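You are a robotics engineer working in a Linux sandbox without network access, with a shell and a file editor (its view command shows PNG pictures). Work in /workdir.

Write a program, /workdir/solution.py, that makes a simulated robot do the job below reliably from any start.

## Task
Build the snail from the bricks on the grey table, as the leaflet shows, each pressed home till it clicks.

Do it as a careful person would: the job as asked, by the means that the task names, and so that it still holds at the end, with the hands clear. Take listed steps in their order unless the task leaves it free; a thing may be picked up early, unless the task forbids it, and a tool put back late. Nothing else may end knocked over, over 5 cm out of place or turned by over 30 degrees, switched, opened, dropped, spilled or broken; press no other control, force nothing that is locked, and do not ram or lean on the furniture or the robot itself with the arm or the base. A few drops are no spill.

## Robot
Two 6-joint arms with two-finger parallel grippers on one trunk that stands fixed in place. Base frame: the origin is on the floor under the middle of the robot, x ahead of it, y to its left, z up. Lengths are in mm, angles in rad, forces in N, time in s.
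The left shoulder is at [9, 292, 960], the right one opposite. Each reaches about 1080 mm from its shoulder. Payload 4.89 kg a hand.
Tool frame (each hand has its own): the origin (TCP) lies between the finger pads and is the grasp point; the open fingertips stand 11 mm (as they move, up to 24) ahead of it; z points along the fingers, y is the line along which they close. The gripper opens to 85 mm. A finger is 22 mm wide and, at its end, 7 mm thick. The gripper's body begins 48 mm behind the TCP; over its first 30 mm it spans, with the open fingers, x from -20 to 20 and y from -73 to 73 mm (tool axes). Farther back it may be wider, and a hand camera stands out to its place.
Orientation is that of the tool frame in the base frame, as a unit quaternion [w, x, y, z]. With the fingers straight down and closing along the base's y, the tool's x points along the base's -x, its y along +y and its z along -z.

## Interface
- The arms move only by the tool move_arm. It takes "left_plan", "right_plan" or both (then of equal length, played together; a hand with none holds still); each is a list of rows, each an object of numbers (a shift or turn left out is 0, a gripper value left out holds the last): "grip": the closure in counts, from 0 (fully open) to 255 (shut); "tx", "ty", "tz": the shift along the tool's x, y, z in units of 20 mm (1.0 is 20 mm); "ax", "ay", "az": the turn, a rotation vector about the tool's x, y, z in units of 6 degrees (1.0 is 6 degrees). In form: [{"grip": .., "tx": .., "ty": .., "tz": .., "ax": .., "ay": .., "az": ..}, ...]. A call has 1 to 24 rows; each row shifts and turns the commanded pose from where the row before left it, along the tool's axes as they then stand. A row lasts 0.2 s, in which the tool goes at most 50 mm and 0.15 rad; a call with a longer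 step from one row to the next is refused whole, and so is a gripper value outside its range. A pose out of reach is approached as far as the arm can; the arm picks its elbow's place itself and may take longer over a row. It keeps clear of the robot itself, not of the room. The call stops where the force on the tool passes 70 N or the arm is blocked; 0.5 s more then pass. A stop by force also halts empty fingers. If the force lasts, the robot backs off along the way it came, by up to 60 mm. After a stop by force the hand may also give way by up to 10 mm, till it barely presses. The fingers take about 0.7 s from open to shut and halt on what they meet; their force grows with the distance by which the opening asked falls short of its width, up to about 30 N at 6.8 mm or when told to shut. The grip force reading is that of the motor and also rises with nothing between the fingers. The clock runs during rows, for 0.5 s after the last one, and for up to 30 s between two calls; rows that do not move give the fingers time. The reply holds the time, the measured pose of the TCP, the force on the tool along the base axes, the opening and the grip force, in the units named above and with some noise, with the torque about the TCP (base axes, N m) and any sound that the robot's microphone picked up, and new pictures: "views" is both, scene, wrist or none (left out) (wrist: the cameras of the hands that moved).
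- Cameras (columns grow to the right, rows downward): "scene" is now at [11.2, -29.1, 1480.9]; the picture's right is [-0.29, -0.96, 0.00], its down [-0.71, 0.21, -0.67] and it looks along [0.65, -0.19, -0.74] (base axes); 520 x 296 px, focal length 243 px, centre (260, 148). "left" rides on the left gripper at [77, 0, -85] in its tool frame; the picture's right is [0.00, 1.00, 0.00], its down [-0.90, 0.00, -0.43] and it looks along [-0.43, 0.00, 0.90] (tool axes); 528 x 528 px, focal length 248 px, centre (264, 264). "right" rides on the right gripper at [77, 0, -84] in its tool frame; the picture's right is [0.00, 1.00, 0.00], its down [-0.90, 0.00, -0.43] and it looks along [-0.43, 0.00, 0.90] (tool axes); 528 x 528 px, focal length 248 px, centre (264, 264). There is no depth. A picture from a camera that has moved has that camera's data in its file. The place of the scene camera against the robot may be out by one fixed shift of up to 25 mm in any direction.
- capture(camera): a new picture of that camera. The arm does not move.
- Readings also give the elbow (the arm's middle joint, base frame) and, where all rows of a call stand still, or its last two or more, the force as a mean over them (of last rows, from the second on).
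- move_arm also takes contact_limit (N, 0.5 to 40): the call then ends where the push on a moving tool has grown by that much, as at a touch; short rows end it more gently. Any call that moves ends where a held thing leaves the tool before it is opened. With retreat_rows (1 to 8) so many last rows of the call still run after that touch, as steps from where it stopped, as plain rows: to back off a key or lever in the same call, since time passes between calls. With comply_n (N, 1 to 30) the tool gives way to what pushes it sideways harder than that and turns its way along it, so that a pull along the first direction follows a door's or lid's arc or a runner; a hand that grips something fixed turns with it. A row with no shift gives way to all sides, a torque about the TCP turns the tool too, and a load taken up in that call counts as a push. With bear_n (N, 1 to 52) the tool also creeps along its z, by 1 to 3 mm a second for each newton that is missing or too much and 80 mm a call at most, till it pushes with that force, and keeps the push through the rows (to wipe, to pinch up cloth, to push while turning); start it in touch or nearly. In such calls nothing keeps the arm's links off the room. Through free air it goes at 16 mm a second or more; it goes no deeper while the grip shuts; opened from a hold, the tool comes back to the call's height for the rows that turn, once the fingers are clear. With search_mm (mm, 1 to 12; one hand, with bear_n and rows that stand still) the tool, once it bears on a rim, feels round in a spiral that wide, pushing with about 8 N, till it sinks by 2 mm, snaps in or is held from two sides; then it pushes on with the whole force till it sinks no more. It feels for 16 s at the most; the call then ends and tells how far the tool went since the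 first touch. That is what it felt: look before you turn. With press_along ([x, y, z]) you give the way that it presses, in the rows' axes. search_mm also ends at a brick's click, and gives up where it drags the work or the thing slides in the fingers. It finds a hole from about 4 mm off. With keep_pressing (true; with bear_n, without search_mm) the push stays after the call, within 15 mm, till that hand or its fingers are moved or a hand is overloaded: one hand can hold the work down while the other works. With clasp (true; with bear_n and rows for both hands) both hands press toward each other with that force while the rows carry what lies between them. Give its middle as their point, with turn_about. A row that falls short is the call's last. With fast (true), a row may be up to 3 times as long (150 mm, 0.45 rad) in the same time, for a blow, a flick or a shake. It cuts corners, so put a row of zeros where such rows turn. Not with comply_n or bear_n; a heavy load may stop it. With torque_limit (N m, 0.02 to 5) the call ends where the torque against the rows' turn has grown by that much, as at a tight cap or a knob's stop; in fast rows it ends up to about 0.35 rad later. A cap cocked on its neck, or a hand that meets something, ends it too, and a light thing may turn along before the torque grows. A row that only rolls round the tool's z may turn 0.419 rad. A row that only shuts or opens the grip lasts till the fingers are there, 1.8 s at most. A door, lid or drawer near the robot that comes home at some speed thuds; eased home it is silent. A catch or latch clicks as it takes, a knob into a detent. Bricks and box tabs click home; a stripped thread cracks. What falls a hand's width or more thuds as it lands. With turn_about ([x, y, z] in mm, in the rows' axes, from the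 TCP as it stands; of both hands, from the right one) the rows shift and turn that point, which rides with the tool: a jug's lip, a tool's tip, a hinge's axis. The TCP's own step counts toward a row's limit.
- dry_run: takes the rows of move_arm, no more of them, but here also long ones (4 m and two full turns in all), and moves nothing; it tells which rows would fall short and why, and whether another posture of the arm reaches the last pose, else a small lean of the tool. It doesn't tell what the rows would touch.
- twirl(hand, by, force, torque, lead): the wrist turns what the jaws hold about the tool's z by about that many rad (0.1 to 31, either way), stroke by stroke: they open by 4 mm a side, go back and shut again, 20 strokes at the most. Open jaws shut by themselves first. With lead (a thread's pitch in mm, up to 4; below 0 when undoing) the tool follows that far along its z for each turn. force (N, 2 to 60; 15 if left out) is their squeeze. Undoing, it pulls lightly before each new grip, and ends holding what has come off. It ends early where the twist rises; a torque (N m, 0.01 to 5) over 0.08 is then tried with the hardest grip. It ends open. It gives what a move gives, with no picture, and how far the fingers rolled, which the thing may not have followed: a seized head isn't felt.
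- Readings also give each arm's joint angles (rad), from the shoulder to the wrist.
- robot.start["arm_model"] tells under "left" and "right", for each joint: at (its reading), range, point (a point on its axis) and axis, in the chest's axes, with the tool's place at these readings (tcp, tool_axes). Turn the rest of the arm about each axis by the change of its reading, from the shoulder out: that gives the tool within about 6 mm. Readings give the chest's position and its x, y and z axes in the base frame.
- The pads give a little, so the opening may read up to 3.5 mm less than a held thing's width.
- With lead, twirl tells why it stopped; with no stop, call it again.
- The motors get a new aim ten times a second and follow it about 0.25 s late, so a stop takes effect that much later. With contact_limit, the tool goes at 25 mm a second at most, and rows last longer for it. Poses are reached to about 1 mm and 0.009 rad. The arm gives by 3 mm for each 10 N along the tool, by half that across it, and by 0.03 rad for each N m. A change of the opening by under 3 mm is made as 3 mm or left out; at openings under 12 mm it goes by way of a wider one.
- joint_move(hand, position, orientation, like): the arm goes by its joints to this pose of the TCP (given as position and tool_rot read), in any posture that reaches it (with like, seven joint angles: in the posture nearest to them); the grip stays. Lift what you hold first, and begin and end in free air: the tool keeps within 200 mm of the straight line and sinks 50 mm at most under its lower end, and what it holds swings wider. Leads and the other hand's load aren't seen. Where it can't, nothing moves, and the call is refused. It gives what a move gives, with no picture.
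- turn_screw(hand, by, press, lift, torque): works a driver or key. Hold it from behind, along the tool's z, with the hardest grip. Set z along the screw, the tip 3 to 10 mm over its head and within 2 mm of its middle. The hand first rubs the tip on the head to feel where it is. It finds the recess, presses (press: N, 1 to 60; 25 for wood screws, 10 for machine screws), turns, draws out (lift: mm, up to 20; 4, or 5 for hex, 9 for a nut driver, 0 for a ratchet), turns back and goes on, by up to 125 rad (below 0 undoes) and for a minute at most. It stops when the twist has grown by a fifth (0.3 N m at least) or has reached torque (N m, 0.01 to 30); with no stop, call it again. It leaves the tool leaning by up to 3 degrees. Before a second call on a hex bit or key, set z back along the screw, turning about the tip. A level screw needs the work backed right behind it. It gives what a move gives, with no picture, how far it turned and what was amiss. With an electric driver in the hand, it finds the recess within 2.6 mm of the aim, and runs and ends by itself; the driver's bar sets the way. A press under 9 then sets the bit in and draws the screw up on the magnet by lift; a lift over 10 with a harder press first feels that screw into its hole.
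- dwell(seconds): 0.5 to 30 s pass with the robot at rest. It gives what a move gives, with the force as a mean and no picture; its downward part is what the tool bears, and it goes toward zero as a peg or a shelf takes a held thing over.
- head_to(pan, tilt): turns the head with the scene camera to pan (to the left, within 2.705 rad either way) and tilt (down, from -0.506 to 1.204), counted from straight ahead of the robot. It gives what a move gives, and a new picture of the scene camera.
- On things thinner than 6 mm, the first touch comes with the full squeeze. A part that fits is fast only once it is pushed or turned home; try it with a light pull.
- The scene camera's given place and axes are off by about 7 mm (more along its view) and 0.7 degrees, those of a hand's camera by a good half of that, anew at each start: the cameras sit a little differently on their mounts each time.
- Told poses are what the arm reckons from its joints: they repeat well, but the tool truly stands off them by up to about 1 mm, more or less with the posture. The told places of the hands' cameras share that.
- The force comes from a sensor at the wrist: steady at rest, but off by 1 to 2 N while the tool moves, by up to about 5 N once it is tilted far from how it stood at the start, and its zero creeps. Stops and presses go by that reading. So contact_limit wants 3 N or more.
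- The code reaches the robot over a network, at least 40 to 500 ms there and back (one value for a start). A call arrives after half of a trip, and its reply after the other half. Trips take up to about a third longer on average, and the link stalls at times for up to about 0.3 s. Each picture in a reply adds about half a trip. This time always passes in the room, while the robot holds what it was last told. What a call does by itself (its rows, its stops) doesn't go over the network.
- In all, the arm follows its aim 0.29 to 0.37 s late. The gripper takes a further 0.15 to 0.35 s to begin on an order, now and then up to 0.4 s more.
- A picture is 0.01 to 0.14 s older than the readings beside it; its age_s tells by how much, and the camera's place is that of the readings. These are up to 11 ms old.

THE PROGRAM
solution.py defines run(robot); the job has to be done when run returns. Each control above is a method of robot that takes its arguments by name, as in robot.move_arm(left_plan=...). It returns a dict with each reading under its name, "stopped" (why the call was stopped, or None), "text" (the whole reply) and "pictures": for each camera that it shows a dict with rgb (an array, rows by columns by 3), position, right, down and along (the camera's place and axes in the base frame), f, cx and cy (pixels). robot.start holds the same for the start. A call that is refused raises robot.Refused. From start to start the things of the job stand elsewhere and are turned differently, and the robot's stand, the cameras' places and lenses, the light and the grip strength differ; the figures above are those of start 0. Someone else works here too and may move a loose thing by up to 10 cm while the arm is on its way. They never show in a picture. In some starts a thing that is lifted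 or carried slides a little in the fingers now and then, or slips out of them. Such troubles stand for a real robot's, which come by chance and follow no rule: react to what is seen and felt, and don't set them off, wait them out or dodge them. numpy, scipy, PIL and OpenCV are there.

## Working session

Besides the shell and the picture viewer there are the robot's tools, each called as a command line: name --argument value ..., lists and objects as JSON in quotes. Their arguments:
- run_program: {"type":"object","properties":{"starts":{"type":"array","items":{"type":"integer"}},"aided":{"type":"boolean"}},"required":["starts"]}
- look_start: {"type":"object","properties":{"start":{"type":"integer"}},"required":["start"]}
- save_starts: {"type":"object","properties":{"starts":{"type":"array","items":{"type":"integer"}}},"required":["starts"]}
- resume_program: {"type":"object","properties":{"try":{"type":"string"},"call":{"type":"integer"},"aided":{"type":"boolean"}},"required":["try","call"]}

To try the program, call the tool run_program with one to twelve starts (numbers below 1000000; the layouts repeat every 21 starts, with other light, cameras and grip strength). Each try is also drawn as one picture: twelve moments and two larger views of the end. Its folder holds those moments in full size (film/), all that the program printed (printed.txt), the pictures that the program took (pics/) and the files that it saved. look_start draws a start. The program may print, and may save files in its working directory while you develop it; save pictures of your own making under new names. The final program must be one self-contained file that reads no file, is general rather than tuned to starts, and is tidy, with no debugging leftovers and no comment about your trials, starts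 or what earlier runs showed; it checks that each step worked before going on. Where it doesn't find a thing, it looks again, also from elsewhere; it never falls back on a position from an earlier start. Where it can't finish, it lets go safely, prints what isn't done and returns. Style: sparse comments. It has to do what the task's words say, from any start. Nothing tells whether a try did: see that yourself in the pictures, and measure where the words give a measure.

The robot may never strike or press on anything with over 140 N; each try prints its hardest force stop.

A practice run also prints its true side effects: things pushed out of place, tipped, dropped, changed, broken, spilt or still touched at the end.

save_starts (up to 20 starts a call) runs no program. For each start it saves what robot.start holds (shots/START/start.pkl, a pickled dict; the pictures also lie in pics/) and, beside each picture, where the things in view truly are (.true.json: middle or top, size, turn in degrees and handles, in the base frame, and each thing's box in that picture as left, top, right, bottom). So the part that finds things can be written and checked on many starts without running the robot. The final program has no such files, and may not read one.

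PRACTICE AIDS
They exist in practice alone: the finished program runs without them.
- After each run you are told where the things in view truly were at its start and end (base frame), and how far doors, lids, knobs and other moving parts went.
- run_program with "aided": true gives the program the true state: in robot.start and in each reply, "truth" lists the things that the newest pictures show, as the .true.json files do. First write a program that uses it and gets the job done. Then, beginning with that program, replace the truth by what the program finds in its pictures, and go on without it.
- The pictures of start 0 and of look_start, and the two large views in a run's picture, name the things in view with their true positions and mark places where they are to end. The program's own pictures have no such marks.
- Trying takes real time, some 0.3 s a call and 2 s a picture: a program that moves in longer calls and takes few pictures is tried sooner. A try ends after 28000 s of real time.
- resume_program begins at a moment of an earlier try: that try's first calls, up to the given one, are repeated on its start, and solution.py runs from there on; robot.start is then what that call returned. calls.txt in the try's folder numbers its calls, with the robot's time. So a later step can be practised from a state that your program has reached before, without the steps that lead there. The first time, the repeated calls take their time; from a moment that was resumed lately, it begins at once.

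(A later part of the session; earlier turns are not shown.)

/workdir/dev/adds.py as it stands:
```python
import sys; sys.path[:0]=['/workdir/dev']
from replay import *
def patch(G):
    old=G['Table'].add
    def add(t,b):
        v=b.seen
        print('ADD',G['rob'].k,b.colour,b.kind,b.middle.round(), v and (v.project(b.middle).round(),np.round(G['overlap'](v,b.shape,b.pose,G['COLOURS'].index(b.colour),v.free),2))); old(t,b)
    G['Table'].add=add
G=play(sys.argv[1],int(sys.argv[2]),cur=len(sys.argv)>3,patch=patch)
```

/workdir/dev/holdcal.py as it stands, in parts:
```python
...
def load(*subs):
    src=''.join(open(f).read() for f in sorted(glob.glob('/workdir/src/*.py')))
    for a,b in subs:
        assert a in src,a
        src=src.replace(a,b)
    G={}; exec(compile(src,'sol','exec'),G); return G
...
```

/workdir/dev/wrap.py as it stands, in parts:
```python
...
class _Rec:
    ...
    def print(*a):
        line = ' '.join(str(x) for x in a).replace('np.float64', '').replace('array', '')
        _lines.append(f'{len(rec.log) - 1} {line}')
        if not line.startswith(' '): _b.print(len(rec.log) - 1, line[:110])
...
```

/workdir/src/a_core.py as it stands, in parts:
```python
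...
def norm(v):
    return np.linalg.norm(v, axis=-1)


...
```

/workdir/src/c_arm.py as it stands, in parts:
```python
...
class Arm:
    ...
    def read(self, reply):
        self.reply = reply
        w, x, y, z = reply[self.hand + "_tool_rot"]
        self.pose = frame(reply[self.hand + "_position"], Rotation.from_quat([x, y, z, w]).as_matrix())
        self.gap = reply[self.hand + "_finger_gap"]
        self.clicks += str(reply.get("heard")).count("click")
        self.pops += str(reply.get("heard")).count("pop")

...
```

```bash
cd /workdir && python - <<'E'
import sys,glob,pickle,collections; sys.path[:0]=['/workdir/dev']
import numpy as np
# every extra key that replies ever held
C=collections.Counter(); ex={}
std=None
for d in sorted(glob.glob('runs/0[12]*')):
    try: log=pickle.load(open(d+'/log.pkl','rb'))
    except Exception: continue
    if std is None: std=set(log[0][2])
    for i,(n,k,r) in enumerate(log):
        for x in r:
            if x not in std:
                C[x]+=1; ex.setdefault(x,[]).append((d[5:],i,r[x]))
for x,c in C.items(): print(c,repr(x),[e for e in ex[x][:3]] if x not in('truth',) else '', sorted({e[0] for e in ex[x]})[:12] if c<300 else '')
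E
```

```text
1065 "left joints allow a turn about the tool's z of" [('010_start4', 1, [3.491, -2.443]), ('011_start0', 1, [3.491, -2.443]), ('011_start1', 1, [3.491, -2.443])] 
20636 "right joints allow a turn about the tool's z of" [('010_start4', 2, [4.189, -1.745]), ('010_start4', 3, [4.189, -1.92]), ('010_start4', 4, [4.014, -1.92])] 
330 'stopped in row 10 (right hand)' [('010_start4', 7, "the force on the tool changed by as much as was asked; the commanded pose now lies on the row's line, as far along as the tool got"), ('010_start4', 169, "the force on the tool changed by as much as was asked; the commanded pose now lies on the row's line, as far along as the tool got"), ('011_start0', 127, "the force on the tool changed by as much as was asked; the commanded pose now lies on the row's line, as far along as the tool got")] 
3338 'left_mean force' [('010_start4', 23, [-0.52, -0.13, 0.24]), ('010_start4', 30, [-0.51, 0.21, 0.17]), ('010_start4', 32, [0.24, 0.2, 0.58])] 
3338 'right_mean force' [('010_start4', 23, [0.01, -0.16, 0.26]), ('010_start4', 30, [-0.07, -0.03, 0.33]), ('010_start4', 32, [0.14, -0.13, 0.02])] 
224 'stopped in row 9 (right hand)' [('010_start4', 29, "the force on the tool changed by as much as was asked; the commanded pose now lies on the row's line, as far along as the tool got"), ('010_start4', 58, "the force on the tool changed by as much as was asked; the commanded pose now lies on the row's line, as far along as the tool got"), ('010_start4', 76, "the force on the tool changed by as much as was asked; the commanded pose now lies on the row's line, as far along as the tool got")] ['010_start4', '011_start0', '011_start1', '011_start12', '011_start2', '012_start10', '012_start11', '012_start12', '012_start13', '012_start14', '012_start2',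 '012_start5']
881 'heard' [('010_start4', 33, 'click'), ('010_start4', 46, 'click'), ('010_start4', 62, 'click')] 
138 'stopped in row 16 (right hand)' [('010_start4', 33, "the force on the tool changed by as much as was asked; the commanded pose now lies on the row's line, as far along as the tool got"), ('010_start4', 62, "the force on the tool changed by as much as was asked; the commanded pose now lies on the row's line, as far along as the tool got"), ('010_start4', 80, "the force on the tool changed by as much as was asked; the commanded pose now lies on the row's line, as far along as the tool got")] ['010_start4', '011_start0', '011_start1', '011_start12', '011_start2', '012_start11', '012_start12', '012_start13', '012_start14', '012_start2', '012_start5', '012_start7']
192 'stopped in row 11 (right hand)' [('010_start4', 46, "the force on the tool changed by as much as was asked; the commanded pose now lies on the row's line, as far along as the tool got"), ('010_start4', 94, "the force on the tool changed by as much as was asked; the commanded pose now lies on the row's line, as far along as the tool got"), ('010_start4', 106, "the force on the tool changed by as much as was asked; the commanded pose now lies on the row's line, as far along as the tool got")] ['010_start4', '011_start0', '011_start1', '011_start2', '012_start10', '012_start11', '012_start12', '012_start13', '012_start14', '012_start2', '012_start5', '012_start7']
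182 'stopped in row 15 (right hand)' [('011_start0', 7, "the force on the tool changed by as much as was asked; the commanded pose now lies on the row's line, as far along as the tool got"), ('011_start0', 45, "the force on the tool changed by as much as was asked; the commanded pose now lies on the row's line, as far along as the tool got"), ('011_start0', 97, "the force on the tool changed by as much as was asked; the commanded pose now lies on the row's line, as far along as the tool got")] ['011_start0', '012_start10', '012_start13', '012_start14', '012_start2', '012_start5', '012_start7', '012_start8', '012_start9', '013_start16', '013_start18', '013_start6']
6 'stopped in row 1 (right hand)' [('011_start0', 67, 'the held thing left the tool; the commanded pose is now the measured one'), ('013_start18', 111, 'the force on the tool passed its limit at 220 N (the readings are from after the stop); the commanded pose is now the measured one'), ('013_start18', 112, 'the arm was blocked (forearm on something outside); the commanded pose is now the measured one')] ['011_start0', '013_start18', '015_start34', '018_start48']
73 'stopped in row 8 (right hand)' [('011_start0', 139, "the force on the tool changed by as much as was asked; the commanded pose now lies on the row's line, as far along as the tool got"), ('011_start0', 185, "the force on the tool changed by as much as was asked; the commanded pose now lies on the row's line, as far along as the tool got"), ('011_start1', 84, "the force on the tool changed by as much as was asked; the commanded pose now lies on the row's line, as far along as the tool got")] ['011_start0', '011_start1', '011_start12', '011_start2', '012_start10', '012_start12', '012_start14', '012_start2', '012_start5', '012_start7', '012_start9', '013_start16']
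36 'stopped in row 17 (right hand)' [('011_start0', 143, "the force on the tool changed by as much as was asked; the commanded pose now lies on the row's line, as far along as the tool got"), ('011_start12', 71, "the force on the tool changed by as much as was asked; the commanded pose now lies on the row's line, as far along as the tool got"), ('011_start12', 99, "the force on the tool changed by as much as was asked; the commanded pose now lies on the row's line, as far along as the tool got")] ['011_start0', '011_start12', '012_start12', '012_start14', '014_start38', '015_start26', '016_start12', '017_start12', '017_start35', '018_start56', '019_start33', '022_start77']
35 'stopped in row 14 (right hand)' [('011_start12', 9, "the force on the tool changed by as much as was asked; the commanded pose now lies on the row's line, as far along as the tool got"), ('012_start12', 7, "the force on the tool changed by as much as was asked; the commanded pose now lies on the row's line, as far along as the tool got"), ('012_start2', 120, "the force on the tool changed by as much as was asked; the commanded pose now lies on the row's line, as far along as the tool got")] ['011_start12', '012_start12', '012_start2', '012_start5', '012_start7', '014_start27', '014_start37', '014_start38', '015_start22', '015_start25', '015_start29', '015_start31']
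12 'stopped in row 12 (left hand)' [('011_start15', 7, "the force on the tool changed by as much as was asked; the commanded pose now lies on the row's line, as far along as the tool got"), ('012_start15', 7, "the force on the tool changed by as much as was asked; the commanded pose now lies on the row's line, as far along as the tool got"), ('012_start15', 191, "the force on the tool changed by as much as was asked; the commanded pose now lies on the row's line, as far along as the tool got")] ['011_start15', '012_start15', '017_start36', '018_start57']
23 'stopped in row 9 (left hand)' [('011_start15', 32, "the force on the tool changed by as much as was asked; the commanded pose now lies on the row's line, as far along as the tool got"), ('011_start15', 68, "the force on the tool changed by as much as was asked; the commanded pose now lies on the row's line, as far along as the tool got"), ('011_start15', 88, "the force on the tool changed by as much as was asked; the commanded pose now lies on the row's line, as far along as the tool got")] ['011_start15', '012_start15', '017_start36', '018_start57']
20 'stopped in row 16 (left hand)' [('011_start15', 36, "the force on the tool changed by as much as was asked; the commanded pose now lies on the row's line, as far along as the tool got"), ('011_start15', 55, "the force on the tool changed by as much as was asked; the commanded pose now lies on the row's line, as far along as the tool got"), ('011_start15', 72, "the force on the tool changed by as much as was asked; the commanded pose now lies on the row's line, as far along as the tool got")] ['011_start15', '012_start15', '017_start36', '018_start57']
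9 'stopped in row 11 (left hand)' [('011_start15', 51, "the force on the tool changed by as much as was asked; the commanded pose now lies on the row's line, as far along as the tool got"), ('011_start15', 116, "the force on the tool changed by as much as was asked; the commanded pose now lies on the row's line, as far along as the tool got"), ('011_start15', 128, "the force on the tool changed by as much as was asked; the commanded pose now lies on the row's line, as far along as the tool got")] ['011_start15', '012_start15']
1 'stopped in row 7 (left hand)' [('011_start15', 104, "the force on the tool changed by as much as was asked; the commanded pose now lies on the row's line, as far along as the tool got")] ['011_start15']
2 'stopped in row 8 (left hand)' [('011_start15', 175, "the force on the tool changed by as much as was asked; the commanded pose now lies on the row's line, as far along as the tool got"), ('012_start15', 108, "the force on the tool changed by as much as was asked; the commanded pose now lies on the row's line, as far along as the tool got")] ['011_start15', '012_start15']
1 'stopped in row 14 (left hand)' [('011_start15', 179, "the force on the tool changed by as much as was asked; the commanded pose now lies on the row's line, as far along as the tool got")] ['011_start15']
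7 'stopped in row 3 (left hand)' [('011_start15', 191, "the force on the tool changed by as much as was asked; the commanded pose now lies on the row's line, as far along as the tool got"), ('011_start15', 206, "the force on the tool changed by as much as was asked; the commanded pose now lies on the row's line, as far along as the tool got"), ('011_start15', 221, "the force on the tool changed by as much as was asked; the commanded pose now lies on the row's line, as far along as the tool got")] ['011_start15']
52 'stopped in row 13 (right hand)' [('012_start10', 7, "the force on the tool changed by as much as was asked; the commanded pose now lies on the row's line, as far along as the tool got"), ('012_start10', 68, "the force on the tool changed by as much as was asked; the commanded pose now lies on the row's line, as far along as the tool got"), ('013_start3', 42, 'the force on the tool passed its limit at 70 N (the readings are from after the stop); the commanded pose is now the measured one')] ['012_start10', '013_start3', '013_start6', '015_start28', '016_start1', '016_start12', '016_start22', '016_start23', '016_start25', '016_start32', '017_start12', '017_start35']
45 'stopped in row 19 (right hand)' [('012_start10', 40, "the force on the tool changed by as much as was asked; the commanded pose now lies on the row's line, as far along as the tool got"), ('012_start10', 64, "the force on the tool changed by as much as was asked; the commanded pose now lies on the row's line, as far along as the tool got"), ('012_start2', 29, "the force on the tool changed by as much as was asked; the commanded pose now lies on the row's line, as far along as the tool got")] ['012_start10', '012_start2', '012_start7', '013_start16', '013_start17', '013_start18', '014_start27', '014_start37',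 '014_start39', '015_start21', '015_start22', '015_start23']
18 'stopped in row 7 (right hand)' [('012_start10', 63, "the force on the tool changed by as much as was asked; the commanded pose now lies on the row's line, as far along as the tool got"), ('012_start10', 77, "the force on the tool changed by as much as was asked; the commanded pose now lies on the row's line, as far along as the tool got"), ('013_start16', 112, 'the held thing left the tool; the commanded pose is now the measured one')] ['012_start10', '013_start16', '013_start19', '015_start30', '015_start34', '016_start12', '016_start22', '016_start25', '017_start12', '017_start35', '021_start74']
36 'stopped in row 22 (right hand)' [('012_start10', 78, "the force on the tool changed by as much as was asked; the commanded pose now lies on the row's line, as far along as the tool got"), ('012_start12', 192, "the force on the tool changed by as much as was asked; the commanded pose now lies on the row's line, as far along as the tool got"), ('012_start7', 182, "the force on the tool changed by as much as was asked; the commanded pose now lies on the row's line, as far along as the tool got")] ['012_start10', '012_start12', '012_start7', '012_start8', '013_start3', '014_start24', '014_start39', '014_start40', '015_start26', '015_start28', '015_start30', '017_start23']
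26 'stopped in row 20 (right hand)' [('012_start11', 32, "the force on the tool changed by as much as was asked; the commanded pose now lies on the row's line, as far along as the tool got"), ('012_start5', 89, "the force on the tool changed by as much as was asked; the commanded pose now lies on the row's line, as far along as the tool got"), ('012_start8', 181, "the force on the tool changed by as much as was asked; the commanded pose now lies on the row's line, as far along as the tool got")] ['012_start11', '012_start5', '012_start8', '013_start19', '014_start38', '015_start28', '015_start29', '015_start33', '015_start34', '016_start25', '016_start32', '017_start35']
187 'stopped in row 12 (right hand)' [('012_start11', 136, "the force on the tool changed by as much as was asked; the commanded pose now lies on the row's line, as far along as the tool got"), ('012_start12', 27, "the force on the tool changed by as much as was asked; the commanded pose now lies on the row's line, as far along as the tool got"), ('012_start12', 162, "the force on the tool changed by as much as was asked; the commanded pose now lies on the row's line, as far along as the tool got")] ['012_start11', '012_start12', '012_start13', '012_start14', '012_start5', '012_start8', '014_start27', '015_start28', '015_start29', '015_start30', '015_start33', '015_start34']
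36 'stopped in row 4 (right hand)' [('012_start13', 80, "the force on the tool changed by as much as was asked; the commanded pose now lies on the row's line, as far along as the tool got"), ('016_start22', 167, "the force on the tool changed by as much as was asked; the commanded pose now lies on the row's line, as far along as the tool got"), ('018_start43', 7, "the force on the tool changed by as much as was asked; the commanded pose now lies on the row's line, as far along as the tool got")] ['012_start13', '016_start22', '018_start43', '018_start48', '018_start56', '019_start26', '019_start33', '021_start67', '021_start71']
8 'stopped in row 2 (right hand)' [('012_start13', 183, 'the held thing left the tool; the commanded pose is now the measured one'), ('013_start18', 114, 'the arm was blocked (forearm on something outside); the commanded pose is now the measured one'), ('015_start25', 120, 'the held thing left the tool; the commanded pose is now the measured one')] ['012_start13', '013_start18', '015_start25', '015_start33', '016_start25', '021_start70', '021_start74']
5 'stopped in row 15 (left hand)' [('012_start15', 44, "the force on the tool changed by as much as was asked; the commanded pose now lies on the row's line, as far along as the tool got"), ('017_start36', 40, "the force on the tool changed by as much as was asked; the commanded pose now lies on the row's line, as far along as the tool got"), ('017_start36', 181, "the force on the tool changed by as much as was asked; the commanded pose now lies on the row's line, as far along as the tool got")] ['012_start15', '017_start36', '018_start57']
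4 'stopped in row 19 (left hand)' [('012_start15', 92, "the force on the tool changed by as much as was asked; the commanded pose now lies on the row's line, as far along as the tool got"), ('017_start36', 36, "the force on the tool changed by as much as was asked; the commanded pose now lies on the row's line, as far along as the tool got"), ('017_start36', 68, "the force on the tool changed by as much as was asked; the commanded pose now lies on the row's line, as far along as the tool got")] ['012_start15', '017_start36']
1 'stopped in row 22 (left hand)' [('012_start15', 133, "the force on the tool changed by as much as was asked; the commanded pose now lies on the row's line, as far along as the tool got")] ['012_start15']
8 'stopped in row 21 (right hand)' [('012_start2', 128, "the force on the tool changed by as much as was asked; the commanded pose now lies on the row's line, as far along as the tool got"), ('012_start2', 146, "the force on the tool changed by as much as was asked; the commanded pose now lies on the row's line, as far along as the tool got"), ('012_start2', 159, "the force on the tool changed by as much as was asked; the commanded pose now lies on the row's line, as far along as the tool got")] ['012_start2', '014_start37', '018_start59', '019_start44', '022_start65']
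32 'right hand out of reach, approached as far as the arm can' [('012_start5', 3, "row 3 (row 3: the arm would meet the robot's body; short by 14.0 mm and 0.0 rad)"), ('012_start8', 3, "row 2 (row 2: the arm would meet the robot's body; short by 24.0 mm and 0.0 rad)"), ('013_start18', 110, "row 23 (row 23: the arm would meet the robot's body; short by 1.0 mm and 0.052 rad)")] ['012_start5', '012_start8', '013_start18', '013_start6', '014_start39', '022_start75']
1 'the right forearm leant on something, up to 655 N' [('013_start18', 111, '')] ['013_start18']
5 'hardest press of base, trunk or arm so far' [('013_start18', 111, '502 N'), ('013_start18', 112, '502 N'), ('013_start18', 113, '502 N')] ['013_start18']
1264 'stops so far' [('013_start18', 111, '1, the hardest at 220 N'), ('013_start18', 112, '2, the hardest at 220 N'), ('013_start18', 113, '2, the hardest at 220 N')] 
1 'the right forearm leant on something, up to 758 N' [('013_start18', 112, '')] ['013_start18']
1 'the right forearm leant on something, up to 39 N' [('013_start18', 113, '')] ['013_start18']
1 'the right forearm leant on something, up to 183 N' [('013_start18', 114, '')] ['013_start18']
1 'the right forearm leant on something, up to 115 N' [('013_start18', 115, '')] ['013_start18']
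28 'stopped in row 5 (right hand)' [('014_start40', 224, "the force on the tool changed by as much as was asked; the commanded pose now lies on the row's line, as far along as the tool got"), ('016_start23', 122, "the force on the tool changed by as much as was asked; the commanded pose now lies on the row's line, as far along as the tool got"), ('016_start23', 139, "the force on the tool changed by as much as was asked; the commanded pose now lies on the row's line, as far along as the tool got")] ['014_start40', '016_start23', '016_start25', '017_start12', '017_start23', '018_start45', '018_start56', '018_start60', '019_start12', '019_start48', '020_start12', '020_start48']
5 'stopped in row 23 (right hand)' [('015_start33', 130, "the force on the tool changed by as much as was asked; the commanded pose now lies on the row's line, as far along as the tool got"), ('018_start56', 176, "the force on the tool changed by as much as was asked; the commanded pose now lies on the row's line, as far along as the tool got"), ('019_start12', 170, "the force on the tool changed by as much as was asked; the commanded pose now lies on the row's line, as far along as the tool got")] ['015_start33', '018_start56', '019_start12', '021_start63', '021_start82']
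72 'stopped in row 6 (right hand)' [('015_start34', 141, 'the held thing left the tool; the commanded pose is now the measured one'), ('016_start1', 129, "the force on the tool changed by as much as was asked; the commanded pose now lies on the row's line, as far along as the tool got"), ('016_start1', 146, "the force on the tool changed by as much as was asked; the commanded pose now lies on the row's line, as far along as the tool got")] ['015_start34', '016_start1', '016_start12', '016_start22', '016_start23', '016_start25', '016_start32', '017_start12', '017_start23', '017_start35', '018_start48', '018_start58']
9 'stopped in row 3 (right hand)' [('016_start12', 253, "the force on the tool changed by as much as was asked; the commanded pose now lies on the row's line, as far along as the tool got"), ('016_start23', 140, "the force on the tool changed by as much as was asked; the commanded pose now lies on the row's line, as far along as the tool got"), ('018_start44', 7, "the force on the tool changed by as much as was asked; the commanded pose now lies on the row's line, as far along as the tool got")] ['016_start12', '016_start23', '018_start44', '018_start48', '018_start59', '020_start26', '021_start72', '022_start68']
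1 'stopped in row 18 (right hand)' [('017_start12', 7, "the force on the tool changed by as much as was asked; the commanded pose now lies on the row's line, as far along as the tool got")] ['017_start12']
7 'stopped in row 10 (left hand)' [('017_start36', 71, "the force on the tool changed by as much as was asked; the commanded pose now lies on the row's line, as far along as the tool got"), ('017_start36', 106, "the force on the tool changed by as much as was asked; the commanded pose now lies on the row's line, as far along as the tool got"), ('017_start36', 163, "the force on the tool changed by as much as was asked; the commanded pose now lies on the row's line, as far along as the tool got")] ['017_start36', '018_start57']
5 'stopped in row 6 (left hand)' [('017_start36', 131, "the force on the tool changed by as much as was asked; the commanded pose now lies on the row's line, as far along as the tool got"), ('017_start36', 148, "the force on the tool changed by as much as was asked; the commanded pose now lies on the row's line, as far along as the tool got"), ('017_start36', 176, "the force on the tool changed by as much as was asked; the commanded pose now lies on the row's line, as far along as the tool got")] ['017_start36']
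2 'stopped in row 13 (left hand)' [('017_start36', 177, "the force on the tool changed by as much as was asked; the commanded pose now lies on the row's line, as far along as the tool got"), ('018_start57', 160, "the force on the tool changed by as much as was asked; the commanded pose now lies on the row's line, as far along as the tool got")] ['017_start36', '018_start57']
2 'stopped in row 5 (left hand)' [('017_start36', 211, "the force on the tool changed by as much as was asked; the commanded pose now lies on the row's line, as far along as the tool got"), ('018_start57', 7, "the force on the tool changed by as much as was asked; the commanded pose now lies on the row's line, as far along as the tool got")] ['017_start36', '018_start57']
1 'stopped in row 17 (left hand)' [('017_start36', 212, "the force on the tool changed by as much as was asked; the commanded pose now lies on the row's line, as far along as the tool got")] ['017_start36']
12 'stopped in row 24 (right hand)' [('018_start23', 6, "the force on the tool changed by as much as was asked; the commanded pose now lies on the row's line, as far along as the tool got"), ('018_start42', 6, "the force on the tool changed by as much as was asked; the commanded pose now lies on the row's line, as far along as the tool got"), ('018_start61', 6, "the force on the tool changed by as much as was asked; the commanded pose now lies on the row's line, as far along as the tool got")] ['018_start23', '018_start42', '018_start61', '019_start12', '019_start23', '019_start44', '020_start12', '020_start23', '021_start64', '021_start66', '022_start65', '022_start69']
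6 'taken' [('018_start56', 27, ''), ('019_start12', 22, ''), ('019_start12', 172, '')] ['018_start56', '019_start12', '019_start33', '020_start12', '021_start71']
3 'stopped in row 20 (left hand)' [('018_start57', 37, "the force on the tool changed by as much as was asked; the commanded pose now lies on the row's line, as far along as the tool got"), ('018_start57', 82, "the force on the tool changed by as much as was asked; the commanded pose now lies on the row's line, as far along as the tool got"), ('018_start57', 102, "the force on the tool changed by as much as was asked; the commanded pose now lies on the row's line, as far along as the tool got")] ['018_start57']
```

```bash
cd /workdir && python - <<'E'
import sys,glob,pickle,collections; sys.path[:0]=['/workdir/dev']
import numpy as np
np.set_printoptions(precision=0,suppress=True,linewidth=200)
seen={}
for d in sorted(glob.glob('runs/0[12]*')):
    try: log=pickle.load(open(d+'/log.pkl','rb'))
    except Exception: continue
    s=int(d.split('start')[1])
    h='left' if 'left_plan' in log[2][1] else 'right'
    key=h+' hand out of reach, approached as far as the arm can'
    ev=[(i,r[key][:70],r[h+'_elbow'],r[h+'_position']) for i,(n,k,r) in enumerate(log) if key in r]
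    if ev: print(d,len(ev),ev[:2])
    if d>='runs/018':
        el=np.array([r[h+'_elbow'] for n,k,r in log[4:]]); m=np.hypot(el[:,0],el[:,1]).argmin()
        base=np.array([60,420 if h=='left' else -420])
        tr=log[0][2].get('truth') or []
        seen[s%21]=(h,np.array(log[0][2][h+'_position']),np.linalg.norm(np.array(log[0][2][h+'_position'][:2])-base).round(),np.array(log[2][2][h+'_elbow']),np.array(log[3][2][h+'_elbow']),el[m],[ (t['name'][:7],np.linalg.norm(np.array(t.get('middle',t.get('top'))[:2])-base).round()) for t in tr if 'leaflet' in t['name'] or 'plate' in t['name']])
for k in sorted(seen): print(k,*seen[k])
E
```

```text
runs/012_start5 1 [(3, "row 3 (row 3: the arm would meet the robot's body; short by 14.0 mm an", [-149.0, -160.0, 1223.8], [421.5, -425.8, 1089.8])]
runs/012_start8 1 [(3, "row 2 (row 2: the arm would meet the robot's body; short by 24.0 mm an", [-135.1, -148.1, 1222.2], [419.4, -438.3, 1065.9])]
runs/013_start18 2 [(110, "row 23 (row 23: the arm would meet the robot's body; short by 1.0 mm a", [313.9, -201.1, 1222.1], [613.6, -79.7, 799.4]), (114, "row 1 (row 1: the arm would meet the robot's body; short by 26.0 mm an", [423.0, -199.1, 974.0], [811.2, -85.3, 964.0])]
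runs/013_start6 1 [(3, "row 2 (row 2: the arm would meet the robot's body; short by 14.0 mm an", [-37.8, -87.9, 1207.1], [386.3, -459.6, 1084.1])]
runs/014_start39 2 [(107, 'row 7 (row 7: the arm would meet the other arm; short by 13.0 mm and 0', [94.1, -242.0, 1343.9], [62.4, 177.0, 850.4]), (108, 'row 3 (row 3: the arm would meet the other arm; short by 16.0 mm and 0', [105.1, -235.0, 1340.1], [93.2, 188.0, 850.1])]Traceback (most recent call last):
  File "<stdin>", line 17, in <module>
TypeError: 'NoneType' object is not subscriptable
```

```bash
cd /workdir && python - <<'E'
import sys,glob,pickle,collections; sys.path[:0]=['/workdir/dev']
import numpy as np
np.set_printoptions(precision=0,suppress=True,linewidth=200)
seen={}
for d in sorted(glob.glob('runs/01[89]*')+glob.glob('runs/02*')+glob.glob('runs/01[4567]*')):
    try: log=pickle.load(open(d+'/log.pkl','rb'))
    except Exception: continue
    s=int(d.split('start')[1])
    h='left' if 'left_plan' in log[2][1] else 'right'
    key=h+' hand out of reach, approached as far as the arm can'
    ev=[(i,r[key][:70],r[h+'_elbow'],r[h+'_position']) for i,(n,k,r) in enumerate(log) if key in r]
    if ev: print(d,len(ev),ev[:1])
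    el=np.array([r[h+'_elbow'] for n,k,r in log[5:] if h+'_elbow' in r]); m=np.hypot(el[:,0],el[:,1]).argmin()
    base=np.array([60,420 if h=='left' else -420])
    txt=open(d+'/full.txt').read()
    lf=[l for l in txt.split('\n') if ' level ' in l]
    foot=np.array([float(x) for x in lf[0].split('[')[2].split(']')[0].split()]) if lf else np.zeros(3)
    seen[s%21,s]=(h[0],np.array(log[0][2][h+'_position']),np.linalg.norm(np.array(log[0][2][h+'_position'][:2])-base).round(),np.array(log[2][2][h+'_elbow']),np.array(log[3][2][h+'_elbow']),el[m],foot,np.linalg.norm(foot[:2]-base).round())
for k in sorted(seen): print(k,*seen[k])
E
```

```text
runs/014_start39 2 [(107, 'row 7 (row 7: the arm would meet the other arm; short by 13.0 mm and 0', [94.1, -242.0, 1343.9], [62.4, 177.0, 850.4])]
runs/022_start75 25 [(4, "row 1 (row 1: the arm would meet the robot's body; short by 24.0 mm an", [92.0, -14.1, 1080.1], [354.8, -476.4, 1024.9])]
(0, 21) r [ 546. -497. 1041.] 492.0 [  32. -379. 1382.] [ -41. -308. 1357.] [ 181. -357. 1363.] [ 898. -260.  740.] 853.0
(0, 42) r [ 543. -521. 1003.] 494.0 [  50. -398. 1384.] [ -20. -320. 1365.] [ 192. -335. 1355.] [ 902. -261.  740.] 857.0
(0, 63) r [ 584. -549. 1045.] 540.0 [  88. -440. 1384.] [  19. -364. 1379.] [ 180. -357. 1363.] [ 900. -259.  741.] 855.0
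(1, 1) r [ 606. -524. 1003.] 556.0 [ 130. -473. 1376.] [  56. -407. 1385.] [ 217. -298. 1336.] [ 895. -235.  740.] 855.0
(1, 22) r [ 537. -557.  987.] 496.0 [  88. -444. 1383.] [  24. -359. 1379.] [ 218. -298. 1335.] [ 895. -237.  740.] 855.0
(1, 43) r [ 478. -414. 1031.] 418.0 [ -70. -274. 1337.] [-150. -259. 1293.] [ 217. -298. 1336.] [ 893. -238.  740.] 853.0
(1, 64) r [ 472. -505. 1054.] 421.0 [  -1. -316. 1367.] [ -59. -219. 1315.] [ 167. -323. 1360.] [ 898. -240.  740.] 857.0
(2, 23) r [ 442. -436.  986.] 382.0 [ -72. -213. 1307.] [-164. -208. 1252.] [ 241. -299. 1325.] [ 841. -199.  740.] 812.0
(2, 44) r [ 479. -375. 1042.] 421.0 [-129. -279. 1314.] [-148. -369. 1327.] [ 240. -300. 1326.] [ 846. -195.  741.] 817.0
(2, 65) r [ 578. -482. 1076.] 522.0 [  36. -388. 1383.] [ -36. -333. 1365.] [ 225. -239. 1307.] [ 840. -200.  740.] 811.0
(3, 24) r [ 484. -534. 1029.] 439.0 [  16. -337. 1374.] [ -43. -240. 1331.] [ 198. -288. 1340.] [ 889. -245.  740.] 847.0
(3, 45) r [ 552. -490. 1048.] 497.0 [  24. -373. 1381.] [ -47. -313. 1357.] [ 192. -355. 1359.] [ 894. -248.  740.] 851.0
(3, 66) r [ 587. -483. 1025.] 531.0 [  66. -416. 1385.] [  -8. -354. 1374.] [ 176. -343. 1362.] [ 897. -249.  740.] 854.0
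(4, 25) r [ 494. -547. 1081.] 452.0 [  19. -343. 1376.] [ -36. -252. 1339.] [ 209. -313. 1343.] [ 906. -243.  740.] 864.0
(4, 67) r [ 518. -498.  978.] 465.0 [  25. -367. 1380.] [ -46. -293. 1351.] [ 209. -314. 1344.] [ 901. -242.  740.] 860.0
(5, 26) r [ 449. -491. 1068.] 396.0 [ -46. -212. 1315.] [-124. -177. 1256.] [ 175. -396. 1369.] [ 917. -265.  740.] 871.0
(5, 68) r [ 430. -428. 1043.] 370.0 [-105. -162. 1255.] [-203. -241. 1242.] [ 228. -302. 1332.] [ 913. -262.  740.] 868.0
(6, 27) r [ 562. -553.  995.] 519.0 [  86. -440. 1384.] [  20. -361. 1379.] [ 184. -326. 1355.] [ 926. -293.  740.] 875.0
(6, 48) r [ 579. -526. 1028.] 529.0 [  78. -429. 1385.] [   7. -356. 1377.] [ 223. -317. 1339.] [ 922. -291.  740.] 872.0
(6, 69) r [ 490. -525. 1002.] 442.0 [  21. -350. 1377.] [ -42. -253. 1337.] [ 225. -317. 1338.] [ 926. -290.  740.] 876.0
(7, 28) r [ 455. -476. 1045.] 399.0 [ -40. -248. 1336.] [-111. -179. 1266.] [ 272. -256. 1290.] [ 888. -221.  740.] 852.0
(7, 70) r [ 508. -420.  987.] 448.0 [ -38. -322. 1362.] [ -96. -328. 1344.] [ 187. -346. 1359.] [ 884. -223.  740.] 848.0
(8, 29) r [ 563. -493.  976.] 509.0 [  43. -393. 1384.] [ -11. -358. 1375.] [ 181. -351. 1362.] [ 928. -273.  741.] 880.0
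(8, 71) r [ 469. -562. 1082.] 433.0 [   5. -293. 1362.] [ -47. -207. 1312.] [ 247. -297. 1322.] [ 929. -270.  741.] 882.0
(9, 30) r [ 470. -481.  985.] 414.0 [ -15. -299. 1361.] [ -90. -216. 1302.] [ 208. -313. 1344.] [ 912. -258.  739.] 867.0
(9, 72) r [ 553. -583.  983.] 519.0 [ 106. -466. 1380.] [  43. -385. 1383.] [ 207. -313. 1344.] [ 915. -251.  740.] 872.0
(10, 31) r [ 464. -490. 1046.] 410.0 [ -16. -291. 1358.] [ -77. -200. 1297.] [ 210. -316. 1344.] [ 896. -238.  740.] 856.0
(10, 73) r [ 460. -461. 1073.] 402.0 [ -46. -256. 1338.] [-114. -189. 1271.] [ 211. -315. 1344.] [ 895. -237.  740.] 855.0
(11, 32) r [ 575. -454. 1078.] 516.0 [  25. -381. 1382.] [ -49. -332. 1361.] [ 163. -349. 1366.] [ 882. -232.  740.] 843.0
(11, 74) r [ 554. -482. 1031.] 497.0 [  30. -379. 1382.] [ -44. -318. 1359.] [ 164. -348. 1366.] [ 881. -232.  740.] 842.0
(12, 12) r [ 487. -581. 1037.] 457.0 [  11. -308. 1367.] [ -49. -241. 1330.] [ 259. -265. 1302.] [ 877. -222.  740.] 841.0
(12, 33) r [ 505. -612. 1006.] 484.0 [  37. -360. 1380.] [ -17. -287. 1356.] [ 235. -271. 1318.] [ 878. -219.  740.] 842.0
(12, 75) r [ 370. -528.  984.] 328.0 [  41. -112. 1252.] [  27.  -24. 1110.] [ -10.  -48. 1154.] [0. 0. 0.] 424.0
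(13, 34) r [ 527. -594. 1002.] 498.0 [  74. -428. 1385.] [  16. -336. 1374.] [ 237. -336. 1337.] [ 894. -235.  740.] 855.0
(13, 76) r [ 499. -441.  976.] 440.0 [ -44. -308. 1357.] [ -88. -335. 1349.] [ 236. -337. 1338.] [ 897. -239.  740.] 856.0
(14, 35) r [ 497. -408. 1069.] 437.0 [-130. -298. 1320.] [-110. -390. 1348.] [ 192. -349. 1358.] [ 907. -240.  741.] 866.0
(14, 56) r [ 580. -533. 1041.] 532.0 [  25. -374. 1381.] [ -18. -357. 1373.] [ 250. -293. 1318.] [ 916. -260.  740.] 871.0
(14, 77) r [ 445. -523. 1040.] 399.0 [ -30. -209. 1318.] [-108. -175. 1264.] [ 269. -269. 1298.] [ 897. -239.  740.] 856.0
(15, 36) l [501. 504. 998.] 449.0 [ -41.  273. 1346.] [  29.  368. 1381.] [ 200.  264. 1330.] [895. 166. 739.] 873.0
(15, 57) l [ 425.  487. 1024.] 371.0 [ -56.  143. 1261.] [ -19.  256. 1344.] [ 184.  148. 1262.] [895. 168. 740.] 872.0
(16, 37) r [ 530. -569. 1048.] 493.0 [  79. -433. 1384.] [  20. -348. 1377.] [ 153. -207. 1316.] [ 872. -224.  740.] 835.0
(16, 58) r [ 465. -428.  981.] 405.0 [ -42. -287. 1350.] [-129. -225. 1287.] [ 245. -273. 1314.] [ 871. -222.  741.] 835.0
(17, 38) r [ 538. -498.  984.] 484.0 [  27. -372. 1381.] [ -39. -320. 1361.] [ 194. -309. 1348.] [ 923. -262.  740.] 878.0
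(17, 59) r [ 461. -393. 1074.] 401.0 [-138. -233. 1287.] [-185. -333. 1296.] [ 243. -298. 1324.] [ 925. -265.  740.] 879.0
(17, 80) r [ 583. -453.  995.] 524.0 [  40. -395. 1384.] [ -12. -372. 1376.] [ 262. -290. 1311.] [ 928. -262.  740.] 882.0
(18, 39) r [ 481. -506. 1083.] 429.0 [ -11. -302. 1362.] [ -71. -220. 1311.] [ 157. -193. 1306.] [ 858. -247.  740.] 817.0
(18, 60) r [ 518. -551. 1060.] 477.0 [  47. -391. 1384.] [ -13. -300. 1361.] [ 247. -318. 1328.] [ 861. -244.  741.] 820.0
(19, 40) r [ 558. -397.  977.] 498.0 [  19. -383. 1381.] [ -31. -373. 1372.] [ 196. -296. 1343.] [ 898. -237.  740.] 857.0
(19, 61) r [ 452. -388. 1001.] 393.0 [-109. -237. 1304.] [-184. -288. 1282.] [ 214. -304. 1339.] [ 897. -238.  741.] 856.0
(19, 82) r [ 520. -503. 1001.] 467.0 [  29. -371. 1381.] [ -42. -291. 1352.] [ 214. -304. 1339.] [ 896. -235.  740.] 856.0
```

```bash
cd /workdir && python dev/adds.py 22:69 95 2>&1 | grep -v "^ *\(hold\|hover\|press\|measure\|top\|wiggle\)" | tail -32 | cut -c1-170
```

```text
 take yellow slope 121.7
 take yellow 2x3 151.4
DROP struct yellow 2x3
again: the yellow 2x3 left the fingers
   identify yellow 1.22 ('2x3', array([ 798.07, -293.5 ,  771.78]), np.float64(0.9))
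ADD 70 yellow 2x3 [ 798. -293.  772.] None
 take yellow 2x3 186.4
 take blue 2x4 224.2
ADD 88 blue slope [ 865. -481.  752.] (array([264., 257.]), array([1.  , 0.97, 0.11]))
again: the blue 2x4 is not where it was
ADD 90 blue 2x4 [ 871. -495.  752.] (array([286., 371.]), array([1.  , 0.99, 0.  ]))
ADD 92 red 2x2 [ 831. -407.  752.] (array([256., 203.]), array([1., 1., 0.]))
ADD 92 white round [ 878. -511.  752.] (array([261., 314.]), array([1.  , 0.62, 0.  ]))
ADD 93 blue 2x4 [ 871. -496.  752.] (array([158., 188.]), array([1., 1., 0.]))
ADD 95 white round [ 616. -209.  752.] (array([124., 185.]), array([1., 1., 0.]))
ADD 95 blue slope [ 687. -175.  752.] (array([152.,  80.]), array([1., 1., 0.]))
 take blue 2x4 246.6
stopped: 
 Traceback (most recent call last):
  File "sol", line 1675, in run
  File "sol", line 1619, in build
  File "sol", line 1597, in advance
  File "sol", line 1292, in take
  File "sol", line 933, in travel
  File "sol", line 914, in move
  File "sol", line 584, in follow
  File "sol", line 566, in call
  File "/workdir/dev/replay.py", line 21, in f
    if s.k>=len(s.log) or s.k>s.stop: raise End()
                                      ^^^^^^^^^^^
replay.End
```

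```bash
cd /workdir && python dev/replay.py calls 22:69 85 95; python dev/replay.py pics 22:69 87 88 89
```

```text
85 move 1 [802.4, -295.8, 804.9] 0.0 [-0.6, -0.1, -0.7]   
86 move 2 g 117 [802.3, -295.7, 805.1] 46.0 [-0.2, 0.0, -0.3]   PIC
87 move 1 [802.3, -295.7, 833.0] 46.0 [-0.4, 0.0, -0.7]   
88 move 14 g 117 [871.0, -496.1, 808.0] 46.0 [-0.6, 0.6, -0.5]   PIC
89 move 1 [871.3, -495.8, 833.3] 46.0 [-0.4, 0.0, -0.5]   
90 move 6 g 0 [787.7, -361.7, 868.3] 85.2 [-0.1, -0.3, -0.6]   PIC
91 move 3 g 0 [820.5, -338.1, 873.5] 85.2 [-1.3, -0.6, -0.3]   PIC
92 move 4 g 0 [849.9, -438.1, 874.0] 85.2 [-0.3, 0.6, 0.0]   PIC
93 move 5 g 0 [950.5, -554.5, 873.0] 85.2 [-0.5, 0.4, -0.2]   PIC
94 move 9 g 0 [1007.6, -634.8, 859.9] 85.2 [-1.6, 0.6, 0.4]   PICTraceback (most recent call last):
  File "/workdir/dev/replay.py", line 69, in <module>
    elif a[1]=='pics': pics(a[2],[int(x) for x in a[3:]])
                       ~~~~^^^^^^^^^^^^^^^^^^^^^^^^^^^^^^
  File "/workdir/dev/replay.py", line 46, in pics
    d,log=loadlog(run); ims=[cv2.imread(list(log[k][2]['pictures'].values())[-1]['file']) for k in ks]
                                        ~~~~~~~~~~~~~~~~~~~~~~~~~~~~~~~~~~~~^^^^
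IndexError: list index out of range
```

```bash
cd /workdir && python dev/replay.py pics 22:69 88 90 92
```

```text
(no output)
```

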